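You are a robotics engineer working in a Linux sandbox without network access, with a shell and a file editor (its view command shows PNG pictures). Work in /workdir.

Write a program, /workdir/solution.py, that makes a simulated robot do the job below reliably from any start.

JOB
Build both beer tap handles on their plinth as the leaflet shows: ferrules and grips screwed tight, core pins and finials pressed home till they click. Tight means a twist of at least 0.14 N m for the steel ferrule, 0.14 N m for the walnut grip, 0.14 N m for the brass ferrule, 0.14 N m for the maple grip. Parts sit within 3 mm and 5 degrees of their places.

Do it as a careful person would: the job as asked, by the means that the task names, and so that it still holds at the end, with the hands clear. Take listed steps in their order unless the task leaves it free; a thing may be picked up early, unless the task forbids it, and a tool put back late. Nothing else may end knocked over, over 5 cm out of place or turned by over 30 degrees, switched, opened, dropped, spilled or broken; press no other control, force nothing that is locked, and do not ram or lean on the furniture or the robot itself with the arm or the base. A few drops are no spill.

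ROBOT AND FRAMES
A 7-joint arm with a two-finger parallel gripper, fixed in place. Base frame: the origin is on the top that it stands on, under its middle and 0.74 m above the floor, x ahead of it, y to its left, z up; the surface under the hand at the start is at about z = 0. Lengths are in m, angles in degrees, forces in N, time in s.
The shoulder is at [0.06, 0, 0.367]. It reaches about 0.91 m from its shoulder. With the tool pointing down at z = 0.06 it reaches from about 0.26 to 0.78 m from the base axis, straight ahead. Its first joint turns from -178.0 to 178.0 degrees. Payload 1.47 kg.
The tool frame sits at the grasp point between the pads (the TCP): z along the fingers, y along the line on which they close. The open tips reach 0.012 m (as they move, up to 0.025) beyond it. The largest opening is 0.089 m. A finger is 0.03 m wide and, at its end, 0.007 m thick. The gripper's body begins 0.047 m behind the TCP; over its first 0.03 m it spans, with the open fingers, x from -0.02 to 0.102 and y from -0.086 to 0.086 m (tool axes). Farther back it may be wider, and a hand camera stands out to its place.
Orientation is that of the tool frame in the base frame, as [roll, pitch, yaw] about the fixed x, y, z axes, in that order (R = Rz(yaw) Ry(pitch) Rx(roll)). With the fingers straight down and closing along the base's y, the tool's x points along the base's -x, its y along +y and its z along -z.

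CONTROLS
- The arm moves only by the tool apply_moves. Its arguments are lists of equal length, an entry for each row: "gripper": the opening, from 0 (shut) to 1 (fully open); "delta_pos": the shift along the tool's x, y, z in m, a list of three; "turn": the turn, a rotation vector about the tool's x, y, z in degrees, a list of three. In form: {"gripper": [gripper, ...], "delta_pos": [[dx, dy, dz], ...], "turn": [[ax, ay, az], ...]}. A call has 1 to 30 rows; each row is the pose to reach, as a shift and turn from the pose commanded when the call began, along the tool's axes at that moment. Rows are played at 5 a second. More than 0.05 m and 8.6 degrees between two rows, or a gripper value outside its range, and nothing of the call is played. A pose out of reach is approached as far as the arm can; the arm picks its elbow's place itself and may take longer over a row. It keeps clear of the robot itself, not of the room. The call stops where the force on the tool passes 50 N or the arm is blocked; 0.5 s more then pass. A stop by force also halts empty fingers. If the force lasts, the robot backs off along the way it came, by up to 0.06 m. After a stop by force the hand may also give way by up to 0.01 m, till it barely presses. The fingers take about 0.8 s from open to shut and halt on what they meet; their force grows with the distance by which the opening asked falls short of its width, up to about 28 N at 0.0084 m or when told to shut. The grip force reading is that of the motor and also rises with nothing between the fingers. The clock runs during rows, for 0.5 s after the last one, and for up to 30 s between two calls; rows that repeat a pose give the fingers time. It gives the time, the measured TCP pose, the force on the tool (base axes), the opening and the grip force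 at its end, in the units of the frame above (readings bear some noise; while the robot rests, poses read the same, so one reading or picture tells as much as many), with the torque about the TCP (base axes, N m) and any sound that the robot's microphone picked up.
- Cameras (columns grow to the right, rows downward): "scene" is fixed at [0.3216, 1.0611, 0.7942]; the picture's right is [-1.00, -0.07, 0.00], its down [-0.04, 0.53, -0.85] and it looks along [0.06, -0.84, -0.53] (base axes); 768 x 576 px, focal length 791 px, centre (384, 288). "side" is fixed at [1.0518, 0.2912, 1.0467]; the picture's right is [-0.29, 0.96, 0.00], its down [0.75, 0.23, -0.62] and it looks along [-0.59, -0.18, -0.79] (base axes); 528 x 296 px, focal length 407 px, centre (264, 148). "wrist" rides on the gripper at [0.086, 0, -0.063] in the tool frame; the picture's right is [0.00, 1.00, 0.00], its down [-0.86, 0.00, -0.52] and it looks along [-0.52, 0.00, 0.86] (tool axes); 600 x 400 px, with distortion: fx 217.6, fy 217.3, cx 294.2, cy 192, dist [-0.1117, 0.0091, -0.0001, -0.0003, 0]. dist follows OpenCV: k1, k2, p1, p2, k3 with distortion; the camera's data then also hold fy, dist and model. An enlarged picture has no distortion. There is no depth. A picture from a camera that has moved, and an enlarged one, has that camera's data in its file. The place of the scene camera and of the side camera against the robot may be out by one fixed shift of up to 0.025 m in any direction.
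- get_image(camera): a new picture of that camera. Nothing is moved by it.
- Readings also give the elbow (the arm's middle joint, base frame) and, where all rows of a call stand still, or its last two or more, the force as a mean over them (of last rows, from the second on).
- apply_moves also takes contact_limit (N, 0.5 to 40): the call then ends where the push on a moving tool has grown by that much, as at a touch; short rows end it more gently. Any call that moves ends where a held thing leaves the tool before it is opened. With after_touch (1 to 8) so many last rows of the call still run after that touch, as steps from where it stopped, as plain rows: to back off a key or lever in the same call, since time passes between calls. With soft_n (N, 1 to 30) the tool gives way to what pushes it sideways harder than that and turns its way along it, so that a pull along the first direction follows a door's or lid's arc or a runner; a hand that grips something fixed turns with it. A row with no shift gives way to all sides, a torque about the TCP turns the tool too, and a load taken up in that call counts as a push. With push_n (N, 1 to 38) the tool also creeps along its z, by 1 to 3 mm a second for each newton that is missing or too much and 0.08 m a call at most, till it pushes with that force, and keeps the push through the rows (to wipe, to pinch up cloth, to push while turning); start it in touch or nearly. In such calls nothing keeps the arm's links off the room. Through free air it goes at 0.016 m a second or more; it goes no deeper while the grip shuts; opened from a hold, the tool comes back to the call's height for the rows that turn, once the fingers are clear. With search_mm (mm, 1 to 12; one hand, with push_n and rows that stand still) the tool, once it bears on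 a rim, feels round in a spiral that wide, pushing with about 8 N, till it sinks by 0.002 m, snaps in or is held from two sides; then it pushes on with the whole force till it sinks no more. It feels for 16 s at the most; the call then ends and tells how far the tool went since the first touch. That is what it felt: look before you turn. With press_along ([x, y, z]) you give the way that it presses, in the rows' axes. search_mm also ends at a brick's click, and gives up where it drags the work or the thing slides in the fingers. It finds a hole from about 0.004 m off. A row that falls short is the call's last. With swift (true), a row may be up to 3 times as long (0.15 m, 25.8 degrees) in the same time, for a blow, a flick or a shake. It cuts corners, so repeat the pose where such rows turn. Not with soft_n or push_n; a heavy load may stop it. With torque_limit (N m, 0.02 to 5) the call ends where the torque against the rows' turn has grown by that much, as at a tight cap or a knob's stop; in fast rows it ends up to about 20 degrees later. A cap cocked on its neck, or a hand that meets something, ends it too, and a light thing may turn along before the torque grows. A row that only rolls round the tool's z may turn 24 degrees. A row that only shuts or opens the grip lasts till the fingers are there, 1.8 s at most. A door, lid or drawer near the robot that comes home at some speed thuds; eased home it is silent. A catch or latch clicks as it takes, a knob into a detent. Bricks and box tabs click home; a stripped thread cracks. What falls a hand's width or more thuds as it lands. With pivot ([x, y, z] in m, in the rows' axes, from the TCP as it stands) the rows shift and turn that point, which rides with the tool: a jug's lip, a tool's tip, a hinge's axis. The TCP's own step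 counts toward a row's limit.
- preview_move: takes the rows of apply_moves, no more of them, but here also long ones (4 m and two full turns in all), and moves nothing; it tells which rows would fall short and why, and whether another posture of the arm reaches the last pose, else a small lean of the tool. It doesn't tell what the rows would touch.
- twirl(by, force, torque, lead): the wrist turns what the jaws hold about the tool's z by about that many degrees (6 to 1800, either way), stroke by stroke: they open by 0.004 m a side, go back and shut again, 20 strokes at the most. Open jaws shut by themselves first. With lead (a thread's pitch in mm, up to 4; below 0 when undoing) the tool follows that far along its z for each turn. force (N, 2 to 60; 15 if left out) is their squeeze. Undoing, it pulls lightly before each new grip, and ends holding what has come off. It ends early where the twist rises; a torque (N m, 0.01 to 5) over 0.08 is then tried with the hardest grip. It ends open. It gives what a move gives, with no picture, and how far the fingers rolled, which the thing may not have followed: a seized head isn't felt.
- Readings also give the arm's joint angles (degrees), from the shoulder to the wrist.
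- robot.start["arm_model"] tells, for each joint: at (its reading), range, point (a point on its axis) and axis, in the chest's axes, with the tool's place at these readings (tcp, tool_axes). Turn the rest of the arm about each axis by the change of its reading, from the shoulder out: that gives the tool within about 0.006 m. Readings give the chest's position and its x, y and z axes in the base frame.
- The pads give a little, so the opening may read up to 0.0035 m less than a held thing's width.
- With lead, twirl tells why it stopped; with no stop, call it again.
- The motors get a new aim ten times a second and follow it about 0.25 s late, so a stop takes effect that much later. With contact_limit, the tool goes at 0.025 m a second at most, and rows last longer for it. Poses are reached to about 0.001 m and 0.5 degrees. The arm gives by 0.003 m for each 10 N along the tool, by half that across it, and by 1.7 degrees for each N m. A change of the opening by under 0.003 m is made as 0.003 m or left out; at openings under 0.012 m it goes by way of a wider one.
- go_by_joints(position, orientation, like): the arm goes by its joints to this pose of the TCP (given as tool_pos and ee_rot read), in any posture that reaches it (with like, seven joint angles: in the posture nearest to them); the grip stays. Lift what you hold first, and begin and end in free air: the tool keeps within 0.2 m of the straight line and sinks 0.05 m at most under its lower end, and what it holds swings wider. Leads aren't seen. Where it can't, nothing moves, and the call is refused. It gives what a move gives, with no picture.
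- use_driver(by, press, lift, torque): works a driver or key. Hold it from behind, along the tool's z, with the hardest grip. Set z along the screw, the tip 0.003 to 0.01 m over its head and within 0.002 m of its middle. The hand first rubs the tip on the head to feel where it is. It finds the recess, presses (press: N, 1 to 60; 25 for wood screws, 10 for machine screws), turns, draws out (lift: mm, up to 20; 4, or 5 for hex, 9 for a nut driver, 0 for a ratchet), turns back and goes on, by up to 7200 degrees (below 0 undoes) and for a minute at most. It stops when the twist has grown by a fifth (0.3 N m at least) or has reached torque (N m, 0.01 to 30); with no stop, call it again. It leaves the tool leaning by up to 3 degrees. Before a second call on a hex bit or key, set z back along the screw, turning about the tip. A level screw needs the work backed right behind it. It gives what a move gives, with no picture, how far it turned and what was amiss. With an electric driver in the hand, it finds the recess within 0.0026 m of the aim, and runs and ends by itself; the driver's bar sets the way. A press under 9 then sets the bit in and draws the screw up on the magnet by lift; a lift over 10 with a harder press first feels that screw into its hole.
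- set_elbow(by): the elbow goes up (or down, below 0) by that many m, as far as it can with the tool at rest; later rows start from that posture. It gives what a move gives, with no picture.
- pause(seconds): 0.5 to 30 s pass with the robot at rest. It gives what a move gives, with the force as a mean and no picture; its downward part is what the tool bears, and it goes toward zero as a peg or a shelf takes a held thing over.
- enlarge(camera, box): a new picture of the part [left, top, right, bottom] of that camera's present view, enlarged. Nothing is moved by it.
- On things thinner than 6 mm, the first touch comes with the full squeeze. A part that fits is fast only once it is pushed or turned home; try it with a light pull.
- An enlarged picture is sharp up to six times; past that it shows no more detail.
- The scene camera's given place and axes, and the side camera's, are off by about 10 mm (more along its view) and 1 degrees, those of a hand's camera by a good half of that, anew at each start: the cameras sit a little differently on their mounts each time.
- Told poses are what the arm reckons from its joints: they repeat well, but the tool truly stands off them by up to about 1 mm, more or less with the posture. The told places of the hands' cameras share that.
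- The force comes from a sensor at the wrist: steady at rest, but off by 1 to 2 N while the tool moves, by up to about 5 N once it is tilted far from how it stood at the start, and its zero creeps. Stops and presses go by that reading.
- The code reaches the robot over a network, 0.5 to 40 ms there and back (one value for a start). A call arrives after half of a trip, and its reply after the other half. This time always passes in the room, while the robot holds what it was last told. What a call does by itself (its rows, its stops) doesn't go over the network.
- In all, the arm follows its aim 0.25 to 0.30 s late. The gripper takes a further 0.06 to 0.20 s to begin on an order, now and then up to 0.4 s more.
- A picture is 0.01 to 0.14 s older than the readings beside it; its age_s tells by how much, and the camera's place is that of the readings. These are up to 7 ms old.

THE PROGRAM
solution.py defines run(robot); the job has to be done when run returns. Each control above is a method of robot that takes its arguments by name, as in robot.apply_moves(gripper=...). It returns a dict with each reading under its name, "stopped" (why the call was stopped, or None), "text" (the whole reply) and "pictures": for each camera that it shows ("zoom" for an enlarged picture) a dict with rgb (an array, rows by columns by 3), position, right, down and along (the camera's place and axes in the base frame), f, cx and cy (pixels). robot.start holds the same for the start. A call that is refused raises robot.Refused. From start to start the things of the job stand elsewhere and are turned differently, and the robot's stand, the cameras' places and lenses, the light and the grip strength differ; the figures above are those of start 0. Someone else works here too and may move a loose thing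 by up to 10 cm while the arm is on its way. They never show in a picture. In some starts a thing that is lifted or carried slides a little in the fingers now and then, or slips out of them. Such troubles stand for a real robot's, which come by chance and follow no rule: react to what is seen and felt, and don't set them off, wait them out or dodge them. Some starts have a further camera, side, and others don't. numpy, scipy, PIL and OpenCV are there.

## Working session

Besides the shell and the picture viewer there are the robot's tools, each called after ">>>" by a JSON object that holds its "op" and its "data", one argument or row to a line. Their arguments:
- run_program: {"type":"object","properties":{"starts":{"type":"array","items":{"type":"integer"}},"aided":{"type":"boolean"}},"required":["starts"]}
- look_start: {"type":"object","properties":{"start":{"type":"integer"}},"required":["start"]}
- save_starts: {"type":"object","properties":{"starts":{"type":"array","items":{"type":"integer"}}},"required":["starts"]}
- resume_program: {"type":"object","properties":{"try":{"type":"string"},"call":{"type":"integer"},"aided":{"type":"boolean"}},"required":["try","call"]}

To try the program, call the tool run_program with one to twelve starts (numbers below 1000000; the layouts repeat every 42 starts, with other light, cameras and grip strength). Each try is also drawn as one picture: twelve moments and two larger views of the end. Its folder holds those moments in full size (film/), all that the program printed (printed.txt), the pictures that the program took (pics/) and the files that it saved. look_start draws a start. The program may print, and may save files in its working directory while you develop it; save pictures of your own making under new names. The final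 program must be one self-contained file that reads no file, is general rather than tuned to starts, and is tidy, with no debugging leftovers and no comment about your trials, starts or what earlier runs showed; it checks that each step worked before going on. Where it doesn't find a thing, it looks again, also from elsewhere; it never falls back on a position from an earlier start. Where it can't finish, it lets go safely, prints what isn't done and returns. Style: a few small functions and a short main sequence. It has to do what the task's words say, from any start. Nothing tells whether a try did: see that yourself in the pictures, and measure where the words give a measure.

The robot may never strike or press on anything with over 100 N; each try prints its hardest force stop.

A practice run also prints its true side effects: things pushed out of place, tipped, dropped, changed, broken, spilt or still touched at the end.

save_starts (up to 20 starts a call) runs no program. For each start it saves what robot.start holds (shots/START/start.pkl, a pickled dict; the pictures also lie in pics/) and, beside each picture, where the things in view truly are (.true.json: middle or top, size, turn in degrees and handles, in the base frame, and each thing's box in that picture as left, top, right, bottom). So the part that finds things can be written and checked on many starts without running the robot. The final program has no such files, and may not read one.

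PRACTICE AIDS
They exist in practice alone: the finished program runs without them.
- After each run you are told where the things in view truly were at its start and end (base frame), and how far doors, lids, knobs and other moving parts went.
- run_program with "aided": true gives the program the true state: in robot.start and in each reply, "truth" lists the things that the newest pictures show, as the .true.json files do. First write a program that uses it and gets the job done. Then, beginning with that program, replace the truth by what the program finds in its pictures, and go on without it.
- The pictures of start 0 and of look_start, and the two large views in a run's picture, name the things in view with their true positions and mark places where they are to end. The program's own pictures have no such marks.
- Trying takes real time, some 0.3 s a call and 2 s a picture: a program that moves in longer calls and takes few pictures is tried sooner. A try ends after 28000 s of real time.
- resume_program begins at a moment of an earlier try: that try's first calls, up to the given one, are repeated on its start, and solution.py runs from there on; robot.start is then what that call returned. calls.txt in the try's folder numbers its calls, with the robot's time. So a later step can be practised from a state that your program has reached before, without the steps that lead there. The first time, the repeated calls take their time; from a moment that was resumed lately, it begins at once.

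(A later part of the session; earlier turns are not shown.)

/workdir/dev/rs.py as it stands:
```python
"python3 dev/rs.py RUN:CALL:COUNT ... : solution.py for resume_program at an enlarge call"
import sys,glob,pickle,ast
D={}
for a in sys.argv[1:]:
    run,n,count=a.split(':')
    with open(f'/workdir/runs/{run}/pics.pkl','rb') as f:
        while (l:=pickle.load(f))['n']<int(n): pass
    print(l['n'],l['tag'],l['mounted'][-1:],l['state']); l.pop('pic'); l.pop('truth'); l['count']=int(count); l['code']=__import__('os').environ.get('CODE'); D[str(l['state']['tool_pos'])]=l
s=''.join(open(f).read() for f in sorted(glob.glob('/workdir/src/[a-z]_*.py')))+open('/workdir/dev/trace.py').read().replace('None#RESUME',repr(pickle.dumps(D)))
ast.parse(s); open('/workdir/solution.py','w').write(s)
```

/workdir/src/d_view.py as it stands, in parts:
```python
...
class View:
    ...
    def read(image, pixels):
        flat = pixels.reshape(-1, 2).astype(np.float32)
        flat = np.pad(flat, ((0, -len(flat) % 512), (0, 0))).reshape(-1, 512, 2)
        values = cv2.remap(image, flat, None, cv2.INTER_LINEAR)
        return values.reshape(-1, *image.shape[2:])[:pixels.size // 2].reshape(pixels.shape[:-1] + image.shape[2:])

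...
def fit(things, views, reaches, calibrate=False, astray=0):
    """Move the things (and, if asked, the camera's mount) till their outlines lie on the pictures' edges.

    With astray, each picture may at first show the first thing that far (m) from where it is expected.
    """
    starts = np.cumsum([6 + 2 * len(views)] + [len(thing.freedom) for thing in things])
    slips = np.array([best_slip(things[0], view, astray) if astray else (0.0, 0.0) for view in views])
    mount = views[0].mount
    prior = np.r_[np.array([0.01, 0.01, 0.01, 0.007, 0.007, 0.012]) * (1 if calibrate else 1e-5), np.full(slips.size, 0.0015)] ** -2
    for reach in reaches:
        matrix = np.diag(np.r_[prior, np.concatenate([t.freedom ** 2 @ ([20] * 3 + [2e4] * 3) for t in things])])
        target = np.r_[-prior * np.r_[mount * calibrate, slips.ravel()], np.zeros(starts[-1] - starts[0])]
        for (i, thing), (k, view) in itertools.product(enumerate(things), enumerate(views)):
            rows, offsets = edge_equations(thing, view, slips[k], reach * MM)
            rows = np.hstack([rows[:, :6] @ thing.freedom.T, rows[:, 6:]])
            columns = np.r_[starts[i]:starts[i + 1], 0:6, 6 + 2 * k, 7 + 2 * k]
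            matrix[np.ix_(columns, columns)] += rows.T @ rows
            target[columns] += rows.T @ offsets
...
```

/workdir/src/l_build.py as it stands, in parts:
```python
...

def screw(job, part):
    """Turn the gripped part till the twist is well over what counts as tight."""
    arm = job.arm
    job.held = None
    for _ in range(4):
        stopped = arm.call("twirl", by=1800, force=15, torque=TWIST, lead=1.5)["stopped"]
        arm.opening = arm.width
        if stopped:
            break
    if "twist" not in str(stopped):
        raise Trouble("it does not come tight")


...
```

```bash
cd /workdir && cp -r src src_old10 && python3 - <<'EOF'
import re
p='src/d_view.py'
s=open(p).read()
old="""    prior = np.r_[np.array([0.01, 0.01, 0.01, 0.007, 0.007, 0.012]) * (1 if calibrate else 1e-5), np.full(slips.size, 0.0015)] ** -2
"""
new="""    play = np.array([0.01, 0.01, 0.01, 0.007, 0.007, 0.012]) * (1 if calibrate else 1e-5)
    prior = np.r_[play, np.full(slips.size, 0.0015)] ** -2
"""
assert old in s
open(p,'w').write(s.replace(old,new))
EOF
cat src/[a-z]_*.py > /tmp/final.py; grep -n -B3 "^# -----" /tmp/final.py | head -80; awk 'length > 120' /tmp/final.py | wc -l; grep -n "truth\|open(\|print(" /tmp/final.py; ls shots/0 shots/0/pics; ls runs/043_start100
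```

```text
21-X, Y, Z = np.eye(3)
22-
23-
24:# ---------------------------------------------------------------- geometry
--
210-    ("steel finial", "steel", BALL, 0.176, "press", 0.002, STEEL),
211-    ("brass finial", "brass", ACORN, 0.176, "press", 0.002, BRASS))}
212-
213:# ---------------------------------------------------------------- pictures
--
292-        return offset[best] * (clear[best] > 0), clear[best]
293-
294-
295:# ---------------------------------------------------------------- fitting shapes to pictures
--
392-        count[i] += view.shows(pixels).sum(1)
393-    return total / (count + samples / 4)
394-
395:# ---------------------------------------------------------------- the arm
--
605-        return View(self.robot.enlarge(camera="wrist", box=box)["pictures"]["zoom"], self.mount)
606-
607-
608:# ---------------------------------------------------------------- keeping clear
--
693-        return bool((segment_distance(above, point, eye) < radius).any())
694-
695-
696:# ---------------------------------------------------------------- getting about
--
871-    return views
872-
873-
874:# ---------------------------------------------------------------- finding the plinth, racks and leaflet
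--
968-    return views
969-
970-
971:# ---------------------------------------------------------------- finding the parts
--
1232-        job.surveys = 0
1233-
1234-
1235:# ---------------------------------------------------------------- taking a part and setting it down
--
1450-    let_go(job)
1451-
1452-
1453:# ---------------------------------------------------------------- fitting a part to its handle
25
1649:            print(f"{part.name}: {trouble}; trying again")
1714:        print("Both tap handles are built.")
1716:        print(f"Stopped: {trouble}. Not done:", ", ".join(name for name in PARTS if name not in job.mounted))
shots/0:
pics
start.pkl

shots/0/pics:
000_scene.json
000_scene.png
000_scene.true.json
000_side.json
000_side.png
000_side.true.json
000_wrist.json
000_wrist.png
000_wrist.true.json
calls.txt
events.txt
film
film.png
log.txt
pics
pics.pkl
printed.txt
solution.py
```

View /workdir/start0/pics/000_scene.png

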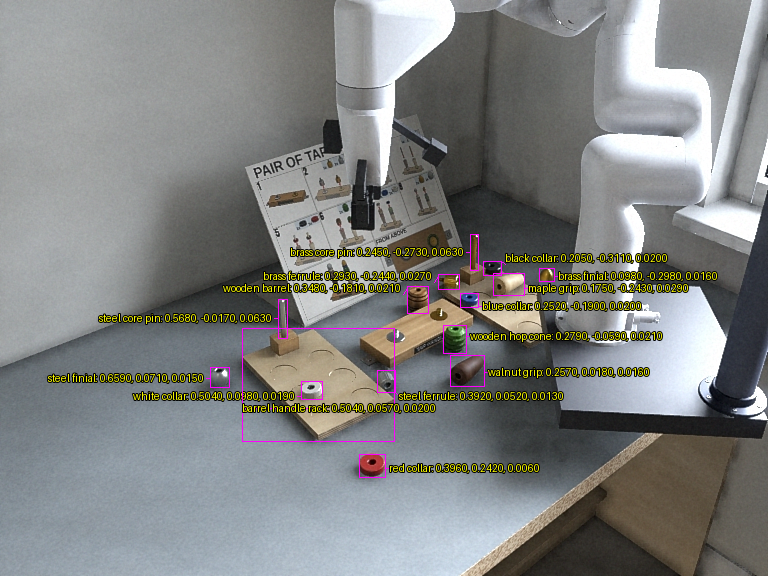

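```bash
cd /workdir && sed -i '1s/^$/\n/' src/d_view.py src/e_arm.py && cat src/[a-z]_*.py > solution.py && python3 - <<'EOF'
import ast,sys,builtins
src=open('/workdir/solution.py').read()
t=ast.parse(src)
# crude unused/undefined name check
defs=set()
for n in t.body:
    if isinstance(n,(ast.FunctionDef,ast.ClassDef)): defs.add(n.name)
    elif isinstance(n,ast.Assign):
        for x in n.targets:
            for y in ast.walk(x):
                if isinstance(y,ast.Name): defs.add(y.id)
    elif isinstance(n,(ast.Import,ast.ImportFrom)):
        for a in n.names: defs.add((a.asname or a.name).split('.')[0])
used={n.id for n in ast.walk(t) if isinstance(n,ast.Name) and isinstance(n.ctx,ast.Load)}
print('unused top-level',defs-used)
attrs={n.attr for n in ast.walk(t) if isinstance(n,ast.Attribute) and isinstance(n.ctx,ast.Load)}
for c in t.body:
    if isinstance(c,ast.ClassDef):
        for f in c.body:
            if isinstance(f,ast.FunctionDef) and f.name not in attrs and not f.name.startswith('__'): print('unused method',c.name,f.name)
stored={n.attr for n in ast.walk(t) if isinstance(n,ast.Attribute) and isinstance(n.ctx,ast.Store)}
print('stored never read',stored-attrs)
for f in ast.walk(t):
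    if isinstance(f,ast.FunctionDef):
        st={n.id for n in ast.walk(f) if isinstance(n,ast.Name) and isinstance(n.ctx,ast.Store)}|{a.arg for a in f.args.args}
        ld={n.id for n in ast.walk(f) if isinstance(n,ast.Name) and isinstance(n.ctx,ast.Load)}
        u=st-ld-{'_','self'}
        if u: print(f.name,'unused',u)
exec(compile(src,'s','exec'),{})
print(len(src.split('\n')))
EOF
grep -n -B3 "^# ----.*\(pictures\|the arm\)$" solution.py | head -30
```

```text
unused top-level {'run'}
stored never read set()
screw unused {'part'}
1721
211-    ("brass finial", "brass", ACORN, 0.176, "press", 0.002, BRASS))}
212-
213-
214:# ---------------------------------------------------------------- pictures
--
293-        return offset[best] * (clear[best] > 0), clear[best]
294-
295-
296:# ---------------------------------------------------------------- fitting shapes to pictures
--
394-    return total / (count + samples / 4)
395-
396-
397:# ---------------------------------------------------------------- the arm
```

```bash
cd /workdir && grep -n "screw" dev/trace.py dev/rs.py | head; sed -i 's/^def screw(job, part):/def screw(job):/; s/^        screw(job, part)$/        screw(job)/' src/l_build.py && grep -n "screw(" src/l_build.py && cat dev/trace.py | head -80
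```

```text
dev/trace.py:16:_NAMES={'find_plinth','calibrate','survey_views','inspect','still_there','look_in_hand','seen_on_handle','close_on','take','set_down','seat','screw','press','let_go','regrip','look','turned_ball','final_check','drag','touch_off','make_room','straighten'}
dev/trace.py:71:_wrap('screw',lambda r,job,p:f'screwed z {job.arm.place[2]*1000:.1f}')
91:def screw(job):
160:        screw(job)


# ---- dev only: log calls and pictures
import pickle, time, os, sys, traceback
_LOG=open('log.txt','w'); _EV=open('events.txt','w'); _TRUTH={}; _N=[0]; _T0=time.process_time(); _JOB=[None]; _CLK=[0]
_TN={'steel pin':'steel core pin','brass pin':'brass core pin','barrel':'wooden barrel','hop cone':'wooden hop cone'}
np.set_printoptions(precision=4,suppress=True,linewidth=200)
def say(*a): print(*a,file=_LOG,flush=True)
def ev(*a): say('##',*a); print(_N[0],*a,file=_EV,flush=True)
def _stack():
    f,o=sys._getframe(2),[]
    while f:
        if f.f_code.co_name in _NAMES: o.append(f.f_code.co_name)
        f=f.f_back
    return o
_NAMES={'find_plinth','calibrate','survey_views','inspect','still_there','look_in_hand','seen_on_handle','close_on','take','set_down','seat','screw','press','let_go','regrip','look','turned_ball','final_check','drag','touch_off','make_room','straighten'}
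class Spy:
    def __init__(s,r): s.r=r; s.start=r.start; s.Refused=r.Refused; s.note(r.start); s.last=r.start
    def note(s,r):
        for t in r.get('truth') or []: _TRUTH[t['name']]=t
    def __getattr__(s,c):
        def f(**k):
            _N[0]+=1; st=_stack(); tag='/'.join(x for x in st[::-1] if x!='look' or c!='enlarge')
            try: r=getattr(s.r,c)(**k)
            except s.Refused as e: (say if c=='go_by_joints' else ev)(_N[0],tag,c,'REFUSED',np.round(k.get('like',[])).astype(int).tolist(),str(e)[:150]); raise
            s.note(r)
            extra=[l for l in r['text'].split('\n') if l.split(':')[0] not in("joints allow a turn about the tool's z of",'stops so far','mean force','clock','tool_pos','ee_rot','force','ft_torque','grip_width','grasp_force','joint angles','elbow','chest position','chest axes') and not l.startswith('truth')]
            extra=' ; '.join(extra).replace('the force on the tool changed by as much as was asked','contact').split('; the commanded')[0][:300]
            if c=='enlarge':
                j=_JOB[0]; pic=r['pictures']['zoom']
                rec=dict(tag=tag,n=_N[0],pic=dict(pic,rgb=cv2.imencode('.png',pic['rgb'])[1]),state={a:b for a,b in s.last.items() if a in('tool_pos','ee_rot','grip_width')},truth=r.get('truth'),mount=j.arm.mount.copy(),things={n:(t.place,t.rotation) for n,t in j.things.items()},held=j.held and (j.held.name,j.held.place,j.held.rotation),mounted=list(j.mounted),grey=j.grey,studs=j.studs)
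                with open('pics.pkl','ab') as fh: pickle.dump(rec,fh)
                say(_N[0],'enlarge',tag)
            elif c=='preview_move':
                if r.get('would fall short'): say(_N[0],tag,'PREVIEW',r['would fall short'][:200])
            else:
                s.last=r; _CLK[0]=r['clock']
                say(_N[0],tag,c.replace('apply_moves','mv%d'%len(k.get('gripper',[]))),{a:b for a,b in k.items() if a not in('gripper','delta_pos','turn','press_along','position','like','orientation')} or '',np.round(k['like']).astype(int).tolist() if 'like' in k else '','t',r['clock'],r['tool_pos'],r['ee_rot'],'F',r['force'],'Tz',r['ft_torque'][2],'q',np.round(r['joint angles']).astype(int).tolist(),'w',r['grip_width'],'|',extra)
                if 'passed its limit' in extra or 'blocked' in extra or 'thud' in extra or 'crack' in extra or 'left' in extra or 'leant' in extra or 'search_mm' in k or ('short' in extra and 'look' not in st): ev('  !',tag,c,'search' if 'search_mm' in k else '',extra[:170])
            return r
        return f
def _err(t):
    u=_TRUTH.get(_TN.get(t.name,t.name))
    return f"{t.name} at {np.round(t.place*1000,1)} tilt {angle(t.axis,Z):.0f} sc {t.score:.2f} m {getattr(t,'merit',0):.2f}"+(f" err {np.round((t.place-u['centre'])*1000,1)} tt {u['tilt']}" if u else '')
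def _wrap(name,show):
    g=globals()
    if name not in g: return
    f=g[name]
    def w(*a,**k):
        try: r=f(*a,**k)
        except Trouble as e: ev('TROUBLE in',name,e); raise
        s=show(r,*a,**k)
        if s: ev(s)
        return r
    g[name]=w
def _route(r,job,*a):
    if isinstance(r.choice,bool):
        p,R=r.poses[2]; return f'DRAG route on_top {r.choice} cost {r.cost:.1f} way {heading(r.poses[3][0]-p):.0f} tilt {np.degrees(np.arcsin(R[2,0])):.0f} side {np.degrees(np.arcsin(R[2,1])):.0f}'
    if isinstance(r.choice,Hold):
        h=r.choice; p,R=r.poses[2]
        return f'grasp {h.held.name} cost {r.cost:.1f} fits {int(h.fits)} pitch {pitch_of(h.held):.0f} w {h.width*1000:.0f}+{(h.opening-h.width)*1000:.0f} tilt {np.degrees(np.arcsin(R[2,0])):.0f} side {np.degrees(np.arcsin(R[2,1])):.0f} roll {lean_and_roll(p,R)[1]:.0f} in hand {np.round(h.held.place*1000)}'
_wrap('inspect',lambda r,job,n,spot:f'inspect {n}: '+_err(r))
_wrap('enter',_route)
_wrap('still_there',lambda r,job,t:None if r else 'NOT still there '+t.name)
_wrap('close_on',lambda r,job,p,h:None)
_wrap('take_stock',lambda r,job,*a:f'stock taken t={_CLK[0]} missing {[n for n in PARTS if n not in job.things]}')
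_wrap('tell_studs',lambda r,job,v:f'studs {job.studs} mount {job.arm.mount}')
_wrap('set_down',lambda r,job:f'set down {job.left_at and list(job.left_at.values())[-1]} tool {job.arm.state["ee_rot"]}')
_wrap('seat',lambda r,job,p:f'seated {p.name} foot {foot_of(job.arm,job.held)*1000:.1f}')
_wrap('turned_ball',lambda r,job,b:f'ball axis {np.round(r.axis,2)} heading {heading(r.axis):.0f} '+_err(r)+f" yaw {_TRUTH.get(r.name,{}).get('yaw')}")
_wrap('screw',lambda r,job,p:f'screwed z {job.arm.place[2]*1000:.1f}')
_wrap('push_down',lambda r,job,p,h:f'pushed foot {foot_of(job.arm,h)*1000:.1f} clicks {job.arm.clicks}'+('' if job.arm.clicks else ' NOT'))
_wrap('press',lambda *a:None)
_wrap('touch_off',lambda r,job,p,y:f'TOUCH OFF (NOT on) {p.name} held now {np.round(job.held.place*1000,1)}')
_wrap('make_room',lambda r,job:f'room made t={_CLK[0]}')
def _pin(r,job,name):
    u=_TRUTH.get(_TN.get(name,name))
    if 'pin' in name and u and u['tilt']>45:
        ax=job.arm.rotation@job.held.axis; return f"MODE lying pin: planned top heading {heading(ax):.0f}"
_wrap('take',_pin)
```

```bash
cd /workdir && sed -i "s/_wrap('screw',lambda r,job,p:/_wrap('screw',lambda r,job:/" dev/trace.py && cat src/[a-z]_*.py > solution.py && python3 -c "import solution" && md5sum solution.py && cp solution.py final_v1.py && df -h /workdir | tail -1 && du -sh runs
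```

```text
82c4cbafb125d04e0d9628afa2e92941  solution.py
/dev/vda        252G   16G   66G  20% /
15G	runs
```

>>> {"op": "run_program", "data": {
  "starts": [107,108,109,110,111,112,113]
}}

```text
start 107: the program ran to its end; ended at 1956 s after 958 calls; force stops 0; side effects: none; picture: runs/044_start107/film.png
truly, at the start (base frame, m): red collar middle [0.253, 0.439, 0.02], turned -13.0 degrees; white collar middle [0.345, 0.33, 0.02], turned 3.0 degrees; wooden barrel middle [0.21, 0.249, 0.021], turned -155.0 degrees; black collar middle [0.219, -0.236, 0.006], turned -133.0 degrees; blue collar middle [0.155, 0.05, 0.006], turned 14.0 degrees; wooden hop cone middle [0.166, 0.156, 0.021], turned 83.0 degrees; steel ferrule middle [0.365, 0.239, 0.013], turned -142.0 degrees; walnut grip middle [0.255, 0.51, 0.015], turned 5.0 degrees; steel core pin middle [0.356, 0.391, 0.063], turned 82.0 degrees; steel finial middle [0.343, 0.092, 0.015], turned 42.0 degrees; brass ferrule middle [0.408, -0.109, 0.013], turned 177.0 degrees; maple grip middle [0.379, 0.155, 0.016], turned -9.0 degrees; brass core pin middle [0.346, -0.074, 0.063], turned 93.0 degrees; brass finial middle [0.23, 0.005, 0.016], turned 161.0 degrees; tap handle leaflet middle [0.522, 0.145, 0.133], turned -91.0 degrees; barrel handle rack middle [0.259, 0.405, 0.02], turned -98.0 degrees
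truly, at the end (base frame, m): red collar middle [0.257, 0.182, 0.116], turned 32.0 degrees; white collar middle [0.256, 0.182, 0.17], turned -2.0 degrees; wooden barrel middle [0.257, 0.182, 0.143], turned 139.0 degrees; black collar middle [0.257, 0.078, 0.116], turned -53.0 degrees; blue collar middle [0.256, 0.079, 0.17], turned 52.0 degrees; wooden hop cone middle [0.256, 0.078, 0.143], turned 82.0 degrees; steel ferrule middle [0.257, 0.182, 0.043], turned 169.0 degrees; walnut grip middle [0.257, 0.182, 0.079], turned 177.0 degrees; steel core pin middle [0.256, 0.182, 0.141], turned 94.0 degrees; steel finial middle [0.256, 0.182, 0.191], turned 86.0 degrees; brass ferrule middle [0.257, 0.078, 0.043], turned -173.0 degrees; maple grip middle [0.257, 0.078, 0.079], turned -168.0 degrees; brass finial middle [0.256, 0.078, 0.193], turned -53.0 degrees; barrel handle rack middle [0.259, 0.405, 0.02], turned -98.0 degrees
Both tap handles are built.

start 108: the program ran to its end; ended at 2151 s after 1468 calls; force stops 0; side effects: tap low a on the floor; picture: runs/044_start108/film.png
truly, at the start (base frame, m): red collar middle [0.278, 0.475, 0.02], turned -18.0 degrees; white collar middle [0.115, 0.489, 0.014], turned 84.0 degrees; wooden barrel middle [0.318, 0.668, 0.021], turned -172.0 degrees; black collar middle [0.36, 0.01, 0.02], turned 47.0 degrees; blue collar middle [0.44, 0.155, 0.006], turned -77.0 degrees; wooden hop cone middle [0.366, 0.117, 0.035], turned 135.0 degrees; steel ferrule middle [0.2, 0.41, 0.013], turned 92.0 degrees; walnut grip middle [0.417, 0.302, 0.016], turned -52.0 degrees; steel core pin middle [0.344, 0.522, 0.063], turned 89.0 degrees; steel finial middle [0.407, 0.409, 0.015], turned -131.0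 degrees; brass ferrule middle [0.354, -0.063, 0.013], turned 94.0 degrees; maple grip middle [0.262, 0.161, 0.015], turned 54.0 degrees; brass core pin middle [0.35, 0.058, 0.063], turned 82.0 degrees; brass finial middle [0.141, 0.316, 0.016], turned 129.0 degrees; barrel handle rack middle [0.246, 0.524, 0.02], turned -91.0 degrees
truly, at the end (base frame, m): red collar middle [-1.064, 3.739, -0.722], turned 131.0 degrees; white collar middle [0.115, 0.489, 0.014], turned 83.0 degrees; wooden barrel middle [0.318, 0.668, 0.021], turned -172.0 degrees; black collar middle [0.36, 0.01, 0.02], turned 47.0 degrees; blue collar middle [0.44, 0.155, 0.006], turned -77.0 degrees; wooden hop cone middle [0.366, 0.117, 0.035], turned 135.0 degrees; steel ferrule middle [0.307, 0.332, 0.043], turned -111.0 degrees; walnut grip middle [0.307, 0.332, 0.079], turned 157.0 degrees; steel core pin middle [0.307, 0.333, 0.143], turned 83.0 degrees; steel finial middle [0.407, 0.409, 0.015], turned -131.0 degrees; brass ferrule middle [0.307, 0.228, 0.043], turned 157.0 degrees; maple grip middle [0.307, 0.228, 0.079], turned -126.0 degrees; brass core pin middle [0.306, 0.227, 0.141], turned 116.0 degrees; brass finial middle [0.141, 0.316, 0.016], turned 129.0 degrees; tap handle leaflet middle [0.576, 0.28, 0.133], turned -90.0 degrees; barrel handle rack middle [0.246, 0.524, 0.02], turned -91.0 degrees
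steel ferrule: it slipped; trying again
brass ferrule: it slipped; trying again
walnut grip: it does not come tight; trying again
red collar: it slipped; trying again
red collar: it was not found; trying again
red collar: it was not found; trying again
red collar: it was not found; trying again
red collar: it was not found; trying again
red collar: it was not found; trying again
red collar: it was not found; trying again
red collar: it was not found; trying again
Stopped: the red collar could not be fitted. Not done: red collar, black collar, barrel, hop cone, white collar, blue collar, steel finial, brass finial

start 109: the program ran to its end; ended at 1490 s after 757 calls; force stops 0; side effects: none; picture: runs/044_start109/film.png
truly, at the start (base frame, m): red collar middle [0.616, -0.343, 0.006], turned 113.0 degrees; white collar middle [0.528, -0.111, 0.006], turned -169.0 degrees; wooden barrel middle [0.391, -0.22, 0.021], turned 141.0 degrees; black collar middle [0.199, -0.246, 0.006], turned 134.0 degrees; blue collar middle [0.392, -0.399, 0.006], turned -74.0 degrees; wooden hop cone middle [0.184, -0.43, 0.021], turned 5.0 degrees; steel ferrule middle [0.622, -0.267, 0.013], turned -53.0 degrees; walnut grip middle [0.221, -0.367, 0.015], turned -71.0 degrees; steel core pin middle [0.505, -0.4, 0.063], turned 0.0 degrees; steel finial middle [0.495, -0.29, 0.029], turned 170.0 degrees; brass ferrule middle [-0.043, -0.276, 0.013], turned -160.0 degrees; maple grip middle [-0.119, -0.468, 0.016], turned -133.0 degrees; brass core pin middle [0.065, -0.428, 0.063], turned 0.0 degrees; brass finial middle [0.301, -0.125, 0.016], turned -143.0 degrees; tap handle leaflet middle [0.28, -0.576, 0.133], turned 180.0 degrees; hop handle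 rack middle [0.066, -0.33, 0.02], turned 180.0 degrees
truly, at the end (base frame, m): red collar middle [0.332, -0.307, 0.116], turned 86.0 degrees; white collar middle [0.332, -0.307, 0.17], turned 154.0 degrees; wooden barrel middle [0.332, -0.307, 0.143], turned 105.0 degrees; black collar middle [0.228, -0.307, 0.116], turned -17.0 degrees; blue collar middle [0.228, -0.306, 0.17], turned -100.0 degrees; wooden hop cone middle [0.228, -0.307, 0.143], turned -32.0 degrees; steel ferrule middle [0.332, -0.307, 0.043], turned 78.0 degrees; walnut grip middle [0.332, -0.307, 0.079], turned 59.0 degrees; steel finial middle [0.332, -0.307, 0.191], turned 158.0 degrees; brass ferrule middle [0.228, -0.307, 0.043], turned 24.0 degrees; maple grip middle [0.228, -0.307, 0.079], turned -113.0 degrees; brass finial middle [0.228, -0.306, 0.193], turned -180.0 degrees; barrel handle rack middle [0.505, -0.302, 0.02], turned 180.0 degrees
Both tap handles are built.

start 110: the program ran to its end; ended at 1624 s after 824 calls; force stops 0; side effects: none; picture: runs/044_start110/film.png
truly, at the start (base frame, m): red collar middle [0.405, 0.285, 0.006], turned 154.0 degrees; white collar middle [0.488, 0.104, 0.006], turned -111.0 degrees; wooden barrel middle [0.304, -0.026, 0.021], turned 111.0 degrees; black collar middle [0.348, -0.121, 0.008], turned 7.0 degrees; blue collar middle [0.385, -0.226, 0.014], turned 33.0 degrees; wooden hop cone middle [0.323, 0.081, 0.021], turned 100.0 degrees; steel ferrule middle [0.422, 0.178, 0.013], turned 104.0 degrees; walnut grip middle [0.58, 0.088, 0.028], turned 167.0 degrees; steel core pin middle [0.64, 0.074, 0.063], turned 45.0 degrees; steel finial middle [0.649, 0.229, 0.015], turned 79.0 degrees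; brass ferrule middle [0.121, -0.222, 0.013], turned 95.0 degrees; maple grip middle [0.443, -0.094, 0.015], turned 95.0 degrees; brass core pin middle [0.322, -0.244, 0.063], turned 45.0 degrees; brass finial middle [0.23, -0.31, 0.016], turned 145.0 degrees; tap handle leaflet middle [0.594, -0.218, 0.133], turned -136.0 degrees; hop handle rack middle [0.252, -0.175, 0.02], turned -135.0 degrees
truly, at the end (base frame, m): red collar middle [0.452, 0.018, 0.116], turned 125.0 degrees; white collar middle [0.451, 0.018, 0.17], turned -165.0 degrees; wooden barrel middle [0.451, 0.017, 0.143], turned 5.0 degrees; black collar middle [0.378, -0.055, 0.116], turned 124.0 degrees; blue collar middle [0.378, -0.055, 0.17], turned -85.0 degrees; wooden hop cone middle [0.378, -0.055, 0.143], turned 78.0 degrees; steel ferrule middle [0.452, 0.018, 0.043], turned 71.0 degrees; walnut grip middle [0.452, 0.018, 0.079], turned 132.0 degrees; steel core pin middle [0.451, 0.018, 0.141], turned 55.0 degrees; steel finial middle [0.451, 0.018, 0.191], turned 57.0 degrees; brass ferrule middle [0.378, -0.056, 0.043], turned 72.0 degrees; maple grip middle [0.378, -0.056, 0.079], turned 89.0 degrees; brass finial middle [0.377, -0.055, 0.193], turned -129.0 degrees; tap handle leaflet middle [0.594, -0.218, 0.133], turned -136.0 degrees; barrel handle rack middle [0.571, 0.144, 0.02], turned -135.0 degrees
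Both tap handles are built.

start 111: the program ran to its end; ended at 1455 s after 718 calls; force stops 0; side effects: none; picture: runs/044_start111/film.png
truly, at the start (base frame, m): red collar middle [0.137, 0.511, 0.006], turned -59.0 degrees; white collar middle [0.183, 0.198, 0.018], turned 47.0 degrees; wooden barrel middle [0.46, 0.169, 0.021], turned 4.0 degrees; black collar middle [0.733, 0.398, 0.006], turned -58.0 degrees; blue collar middle [0.333, 0.223, 0.006], turned 5.0 degrees; wooden hop cone middle [0.426, 0.397, 0.021], turned 68.0 degrees; steel ferrule middle [0.248, 0.31, 0.013], turned -117.0 degrees; walnut grip middle [0.311, 0.108, 0.016], turned -53.0 degrees; steel core pin middle [0.17, 0.383, 0.063], turned 172.0 degrees; steel finial middle [0.154, 0.272, 0.029], turned -90.0 degrees; brass ferrule middle [0.714, 0.452, 0.013], turned -79.0 degrees; maple grip middle [0.556, 0.332, 0.023], turned 77.0 degrees; brass core pin middle [0.642, 0.314, 0.063], turned 176.0 degrees; brass finial middle [0.392, 0.22, 0.016], turned -120.0 degrees; barrel handle rack middle [0.156, 0.286, 0.02], turned -8.0 degrees
truly, at the end (base frame, m): red collar middle [0.368, 0.307, 0.116], turned -82.0 degrees; white collar middle [0.369, 0.307, 0.17], turned 57.0 degrees; wooden barrel middle [0.369, 0.307, 0.143], turned 32.0 degrees; black collar middle [0.472, 0.307, 0.116], turned -24.0 degrees; blue collar middle [0.472, 0.306, 0.17], turned 53.0 degrees; wooden hop cone middle [0.472, 0.306, 0.143], turned 57.0 degrees; steel ferrule middle [0.368, 0.307, 0.043], turned -14.0 degrees; walnut grip middle [0.368, 0.307, 0.079], turned 126.0 degrees; steel core pin middle [0.369, 0.307, 0.141], turned 169.0 degrees; steel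 finial middle [0.369, 0.306, 0.191], turned -119.0 degrees; brass ferrule middle [0.472, 0.307, 0.043], turned -100.0 degrees; maple grip middle [0.472, 0.307, 0.079], turned -26.0 degrees; brass core pin middle [0.472, 0.306, 0.141], turned -174.0 degrees; brass finial middle [0.472, 0.306, 0.193], turned -98.0 degrees; barrel handle rack middle [0.156, 0.286, 0.02], turned -8.0 degrees; tap handle leaflet middle [0.457, 0.569, 0.133], turned -1.0 degrees
Both tap handles are built.

start 112: the program ran to its end; ended at 1562 s after 847 calls; force stops 0; side effects: none; picture: runs/044_start112/film.png
truly, at the start (base frame, m): red collar middle [0.284, 0.116, 0.006], turned 39.0 degrees; white collar middle [0.513, -0.162, 0.006], turned -158.0 degrees; wooden barrel middle [0.124, -0.17, 0.021], turned 115.0 degrees; black collar middle [0.046, -0.331, 0.017], turned 176.0 degrees; blue collar middle [0.287, -0.266, 0.006], turned -162.0 degrees; wooden hop cone middle [-0.133, -0.353, 0.021], turned 177.0 degrees; steel ferrule middle [0.24, -0.327, 0.013], turned -132.0 degrees; walnut grip middle [0.47, 0.017, 0.016], turned 167.0 degrees; steel core pin middle [0.428, -0.138, 0.063], turned 45.0 degrees; steel finial middle [0.194, -0.072, 0.015], turned -168.0 degrees; brass ferrule middle [0.097, -0.537, 0.013], turned 73.0 degrees; maple grip middle [0.266, -0.375, 0.015], turned -15.0 degrees; brass core pin middle [0.004, -0.412, 0.063], turned 28.0 degrees; brass finial middle [-0.116, -0.266, 0.028], turned 28.0 degrees; hop handle rack middle [-0.043, -0.326, 0.02], turned -152.0 degrees
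truly, at the end (base frame, m): red collar middle [0.24, -0.194, 0.116], turned -34.0 degrees; white collar middle [0.239, -0.194, 0.17], turned -157.0 degrees; wooden barrel middle [0.24, -0.194, 0.143], turned 178.0 degrees; black collar middle [0.166, -0.268, 0.116], turned -54.0 degrees; blue collar middle [0.166, -0.268, 0.17], turned -174.0 degrees; wooden hop cone middle [0.166, -0.268, 0.143], turned -96.0 degrees; steel ferrule middle [0.24, -0.194, 0.043], turned 65.0 degrees; walnut grip middle [0.24, -0.194, 0.079], turned 140.0 degrees; steel core pin middle [0.239, -0.194, 0.141], turned 23.0 degrees; steel finial middle [0.239, -0.194, 0.191], turned 169.0 degrees; brass ferrule middle [0.166, -0.268, 0.043], turned -130.0 degrees; maple grip middle [0.166, -0.268, 0.079], turned -85.0 degrees; brass core pin middle [0.166, -0.268, 0.141], turned 55.0 degrees; brass finial middle [0.166, -0.268, 0.193], turned 80.0 degrees; tap handle leaflet middle [0.393, -0.421, 0.133], turned -135.0 degrees; barrel handle rack middle [0.359, -0.069, 0.02], turned -135.0 degrees
Both tap handles are built.

start 113: the program ran to its end; ended at 1531 s after 810 calls; force stops 0; side effects: none; picture: runs/044_start113/film.png
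truly, at the start (base frame, m): red collar middle [0.456, 0.124, 0.006], turned 32.0 degrees; white collar middle [0.459, -0.116, 0.006], turned 17.0 degrees; wooden barrel middle [0.55, 0.016, 0.02], turned 26.0 degrees; black collar middle [0.256, -0.251, 0.02], turned -135.0 degrees; blue collar middle [0.312, 0.026, 0.006], turned 109.0 degrees; wooden hop cone middle [0.298, -0.05, 0.021], turned -106.0 degrees; steel ferrule middle [0.589, 0.158, 0.027], turned 177.0 degrees; walnut grip middle [0.633, 0.239, 0.026], turned 107.0 degrees; steel core pin middle [0.639, 0.121, 0.063], turned 46.0 degrees; steel finial middle [0.348, 0.184, 0.015], turned -84.0 degrees; brass ferrule middle [0.306, -0.304, 0.016], turned -77.0 degrees; maple grip middle [0.39, -0.217, 0.016], turned -13.0 degrees; brass core pin middle [0.295, -0.264, 0.063], turned 58.0 degrees; brass finial middle [0.219, -0.291, 0.03], turned -132.0 degrees; tap handle leaflet middle [0.642, -0.158, 0.133], turned -132.0 degrees; barrel handle rack middle [0.568, 0.189, 0.02], turned -134.0 degrees
truly, at the end (base frame, m): red collar middle [0.451, 0.018, 0.116], turned -8.0 degrees; white collar middle [0.451, 0.018, 0.17], turned 19.0 degrees; wooden barrel middle [0.452, 0.018, 0.143], turned 94.0 degrees; black collar middle [0.378, -0.056, 0.116], turned -117.0 degrees; blue collar middle [0.378, -0.056, 0.17], turned 89.0 degrees; wooden hop cone middle [0.378, -0.055, 0.143], turned -68.0 degrees; steel ferrule middle [0.452, 0.018, 0.043], turned 105.0 degrees; walnut grip middle [0.452, 0.018, 0.079], turned 106.0 degrees; steel core pin middle [0.451, 0.018, 0.141], turned 36.0 degrees; steel finial middle [0.451, 0.018, 0.191], turned -117.0 degrees; brass ferrule middle [0.378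, -0.056, 0.043], turned -146.0 degrees; maple grip middle [0.378, -0.056, 0.079], turned 125.0 degrees; brass core pin middle [0.378, -0.056, 0.141], turned 95.0 degrees; brass finial middle [0.377, -0.055, 0.193], turned -85.0 degrees; tap handle leaflet middle [0.642, -0.158, 0.133], turned -132.0 degrees; barrel handle rack middle [0.568, 0.189, 0.02], turned -134.0 degrees
walnut grip: it slipped; trying again
walnut grip: it slipped; trying again
Both tap handles are built.
```

```bash
cd /workdir && ls runs/044_start108 runs/044_start108/film && ls runs/044_start108/pics | wc -l && head -5 runs/044_start108/calls.txt && cat runs/044_start108/printed.txt && grep -n "twirl" runs/044_start108/calls.txt | cut -c1-300
```

```text
runs/044_start108:
calls.txt
film
film.png
pics
printed.txt
solution.py

runs/044_start108/film:
00_0s.png
01_45s.png
02_110s.png
03_164s.png
04_264s.png
05_376s.png
06_669s.png
07_1035s.png
08_1303s.png
09_1526s.png
10_1893s.png
11_2151s.png
854
1 1.3 s apply_moves
2 3.9 s go_by_joints
3 3.9 s enlarge
4 4.0 s enlarge
5 8.7 s go_by_joints
steel ferrule: it slipped; trying again
brass ferrule: it slipped; trying again
walnut grip: it does not come tight; trying again
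red collar: it slipped; trying again
red collar: it was not found; trying again
red collar: it was not found; trying again
red collar: it was not found; trying again
red collar: it was not found; trying again
red collar: it was not found; trying again
red collar: it was not found; trying again
red collar: it was not found; trying again
Stopped: the red collar could not be fitted. Not done: red collar, black collar, barrel, hop cone, white collar, blue collar, steel finial, brass finial
267:267 460.7 s twirl
431:431 763.7 s twirl
484:484 930.3 s twirl
485:485 969.7 s twirl
785:785 1050.8 s twirl
861:861 1236.6 s twirl
862:862 1282.8 s twirl
```

View /workdir/runs/044_start108/film.png

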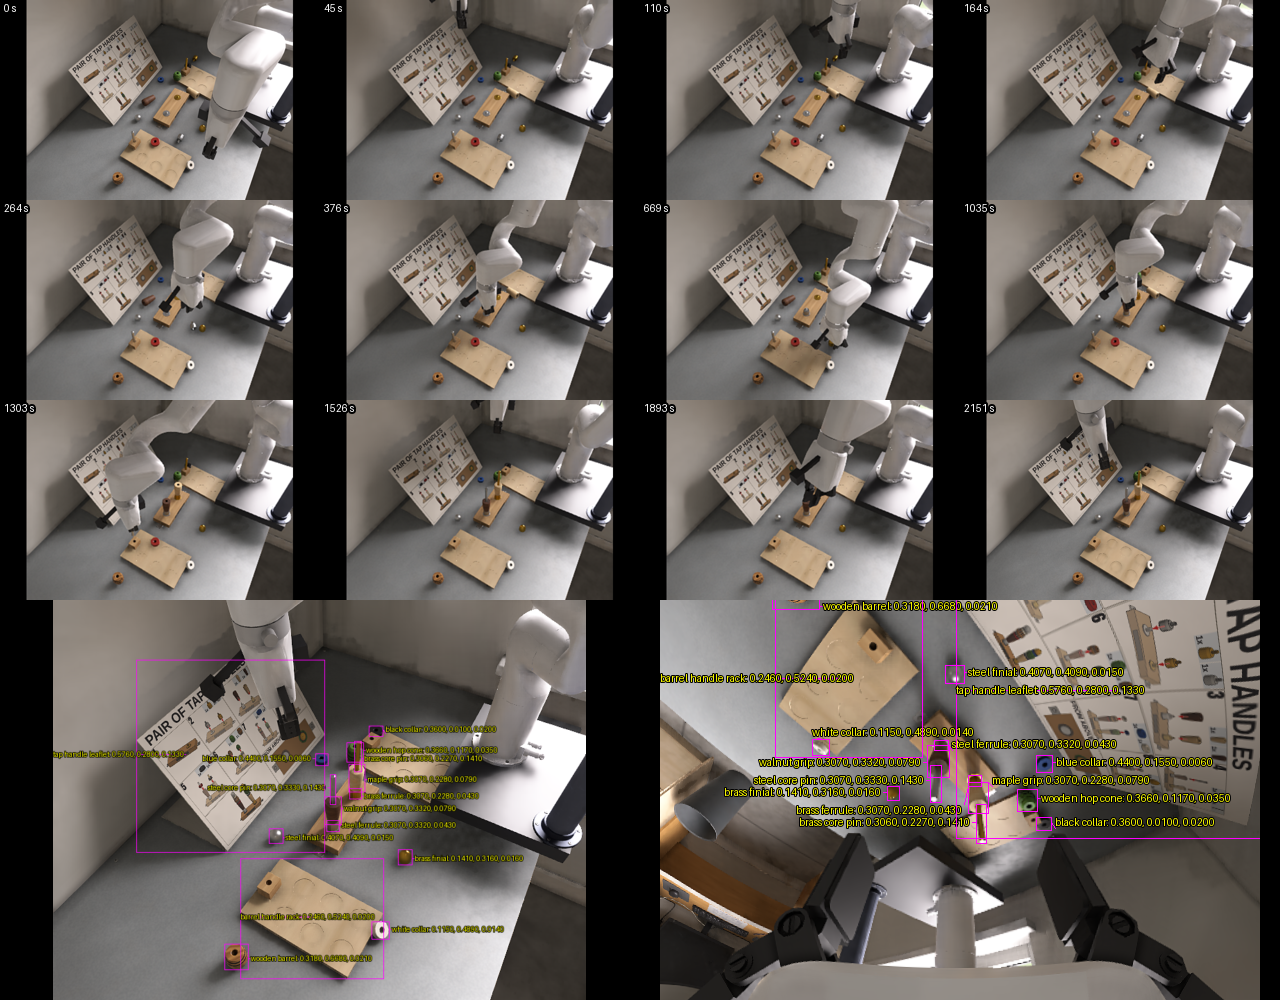

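```bash
cd /workdir && sed -n '860,985p' runs/044_start108/calls.txt | awk '{printf "%s:%s:%s  ", $1,$2,substr($4,1,5)} END{print ""}' | fold -w 200; ls runs/044_start108/pics | sed -n '1,6p'; cat dev/rs.py; sed -n '80,140p' dev/trace.py
```

```text
860:1172.9:apply  861:1236.6:twirl  862:1282.8:twirl  863:1284.0:apply  864:1285.3:apply  865:1287.5:go_by  866:1287.5:enlar  867:1289.0:go_by  868:1289.1:enlar  869:1290.7:go_by  870:1290.8:enlar  87
1:1293.7:go_by  872:1293.7:previ  873:1295.8:apply  874:1296.0:enlar  875:1296.8:apply  876:1300.4:apply  877:1301.6:apply  878:1303.4:apply  879:1305.0:go_by  880:1305.0:previ  881:1309.6:apply  882:
1313.8:apply  883:1314.6:apply  884:1315.8:apply  885:1316.6:apply  886:1317.4:apply  887:1318.2:apply  888:1318.9:apply  889:1319.7:apply  890:1320.5:apply  891:1321.3:apply  892:1322.1:apply  893:13
22.8:apply  894:1323.6:apply  895:1324.4:apply  896:1325.2:apply  897:1326.0:apply  898:1326.8:apply  899:1327.5:apply  900:1328.3:apply  901:1329.1:apply  902:1329.9:apply  903:1330.7:apply  904:1331
.4:apply  905:1332.2:apply  906:1333.2:apply  907:1334.6:apply  908:1335.7:apply  909:1337.1:go_by  910:1337.1:enlar  911:1339.0:go_by  912:1339.0:enlar  913:1340.9:go_by  914:1340.9:enlar  915:1343.5
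:go_by  916:1343.5:previ  917:1344.3:apply  918:1344.4:enlar  919:1345.2:apply  920:1349.0:apply  921:1350.2:apply  922:1352.0:apply  923:1353.6:go_by  924:1353.6:previ  925:1358.2:apply  926:1362.3:a
pply  927:1369.6:apply  928:1370.3:apply  929:1371.1:apply  930:1371.9:apply  931:1372.7:apply  932:1373.5:apply  933:1374.3:apply  934:1375.0:apply  935:1375.8:apply  936:1376.6:apply  937:1377.4:app
ly  938:1378.2:apply  939:1379.0:apply  940:1379.7:apply  941:1380.5:apply  942:1381.3:apply  943:1382.1:apply  944:1382.9:apply  945:1383.6:apply  946:1384.8:apply  947:1386.2:apply  948:1387.2:apply
  949:1388.4:go_by  950:1388.4:enlar  951:1390.0:go_by  952:1390.0:enlar  953:1392.3:go_by  954:1392.3:enlar  955:1399.6:go_by  956:1399.6:previ  957:1399.8:enlar  958:1401.0:apply  959:1404.6:apply  
960:1406.4:apply  961:1407.9:apply  962:1409.8:apply  963:1411.6:go_by  964:1412.8:apply  965:1414.2:apply  966:1415.5:go_by  967:1415.5:enlar  968:1417.4:go_by  969:1417.5:enlar  970:1419.3:go_by  97
1:1419.4:enlar  972:1420.5:go_by  973:1420.6:enlar  974:1423.0:go_by  975:1423.1:enlar  976:1425.2:go_by  977:1425.3:enlar  978:1428.3:go_by  979:1428.4:enlar  980:1430.6:go_by  981:1430.7:enlar  982:
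1433.4:go_by  983:1433.5:enlar  984:1435.0:go_by  985:1435.1:enlar  
000_scene.json
000_scene.png
000_side.json
000_side.png
000_wrist.json
000_wrist.png
"python3 dev/rs.py RUN:CALL:COUNT ... : solution.py for resume_program at an enlarge call"
import sys,glob,pickle,ast
D={}
for a in sys.argv[1:]:
    run,n,count=a.split(':')
    with open(f'/workdir/runs/{run}/pics.pkl','rb') as f:
        while (l:=pickle.load(f))['n']<int(n): pass
    print(l['n'],l['tag'],l['mounted'][-1:],l['state']); l.pop('pic'); l.pop('truth'); l['count']=int(count); l['code']=__import__('os').environ.get('CODE'); D[str(l['state']['tool_pos'])]=l
s=''.join(open(f).read() for f in sorted(glob.glob('/workdir/src/[a-z]_*.py')))+open('/workdir/dev/trace.py').read().replace('None#RESUME',repr(pickle.dumps(D)))
ast.parse(s); open('/workdir/solution.py','w').write(s)
_wrap('take',_pin)
_wrap('drag',lambda r,job,t:f'DRAGGED NOT graspable {_err(t)} to {job.left_at[t.name]}')
_wrap('seen_on_handle',lambda r,job,p,lean:'NOT seen on handle' if r is None else f'on handle off {np.round((r.place-on_axis(job,p,p.home))*1000,1)} '+_err(r))
_wrap('straighten',lambda r,job,p:f'MODE straightened {p.name} off {np.round((job.things[p.name].place-on_axis(job,p,p.home))*1000,1)}')
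_wrap('mount',lambda r,job,p:f'DONE {p.name} t={_CLK[0]}')
_Job=Job
def Job(robot): _JOB[0]=_Job(robot); return _JOB[0]
_run=run
def run(robot):
    _mode=_MODES.get(str(robot.start['tool_pos']))
    if _mode: ev('MODE',_mode); exec('_'+_mode)
    try: (_resume if _RESUME else _run)(Spy(robot))
    except Exception: ev('CRASH',traceback.format_exc()); print('CRASH')
    import resource; ev('END mem',resource.getrusage(0).ru_maxrss//1000,'cpu',round(time.process_time()-_T0),'t',_CLK[0])

_MODES={}#MODES
def _ball():
    def m(job,part):
        if part.name!='steel finial': return
        rng=np.random.default_rng(1)
        for k in range(14):
            try:
                fits=take(job,part.name)
                sd=setting_down
                if fits:
                    t=rng.choice([35,50,65,65]); globals()['setting_down']=lambda h,w:(0,t,0.019); ev('tilting',t)
                try: set_down(job)
                finally: globals()['setting_down']=sd
            except Trouble as e: free_hand(job,part)
    globals()['mount']=m
def _drop(*names):
    eh=enter_handle; left=list(names)
    def e(job,part,held,feet):
        if job.held is not None and part.name in left:
            left.remove(part.name); a=job.arm; rng=np.random.default_rng(len(left)+_N[0])
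            go_to(job,[raised((a.place+rng.uniform(.1,.7)*(job.studs[part.handle]-a.place)*[1,1,0],a.rotation),.17 if part.shape is not PIN else .23)])
            ev('DROPPING',part.name,a.place); a.grip(a.width+.01); a.grip(0); raise Trouble('dropped on purpose')
        return eh(job,part,held,feet)
    globals()['enter_handle']=e
def _hem():
    "build the lower part, then drop the upper parts beside the plinth"
    eh=enter_handle; left=['white collar','blue collar','steel finial','brass finial']
    def e(job,part,held,feet):
        if job.held is not None and part.name in left:
            left.remove(part.name); a=job.arm; rng=np.random.default_rng(len(left)+_N[0]); pl=job.things['plinth']
            P=pl.at(np.array([rng.uniform(-.08,.08),rng.choice([-1,1])*rng.uniform(.05,.065),0]))
            for z in (.1,.13,.16,.19,.22):
                pose=(P+z*Z,down(polar(P)[0]+rng.choice([-90,90])))
                if job.room().gap(*pose,job.boxes())>.012 and go_to(job,[pose]): break
            ev('DROPPING',part.name,a.place); a.grip(a.width+.006); a.grip(0); raise Trouble('dropped on purpose')
        return eh(job,part,held,feet)
    globals()['enter_handle']=e
def _top():
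    pd=push_down
    def p(job,part,held):
        if job.held is None: pd(job,part,held)
    globals()['push_down']=p
def _drags():
    def m(job,part):
        a=job.arm
        if 0:
```

```bash
cd /workdir && cat > solution.py <<'EOF'
import numpy as np
from scipy.spatial.transform import Rotation
def short(r):
    skip=("joints allow","stops so far","clock","ee_rot","ft_torque","grasp_force","joint angles","elbow","chest","truth")
    return ' | '.join(l for l in r['text'].split('\n') if not l.startswith(skip))[:260]
def tr(r):
    return [(t['name'],t['centre'],t.get('tilt')) for t in r.get('truth') or [] if 'pin' in t['name'] or 'red' in t['name'] or 'walnut' in t['name']]
def run(robot):
    s=robot.start; print(short(s),s['ee_rot']); print(tr(s))
    g=0.0
    def mv(dz):
        nonlocal s
        R=Rotation.from_euler('xyz',s['ee_rot'],degrees=True).as_matrix()
        s=robot.apply_moves(gripper=[g],delta_pos=[(np.array([0,0,dz])@R).tolist()],turn=[[0,0,0]])
        print(short(s)); return s
    print(tr(robot.enlarge(camera='wrist',box=[100,50,500,350])))
    f0=s['force'][2]
    for i in range(26):
        mv(-0.0012)
        if s['force'][2]-f0>30: break
    print(tr(robot.enlarge(camera='wrist',box=[100,50,500,350])))
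EOF
```

```text
(no output)
```

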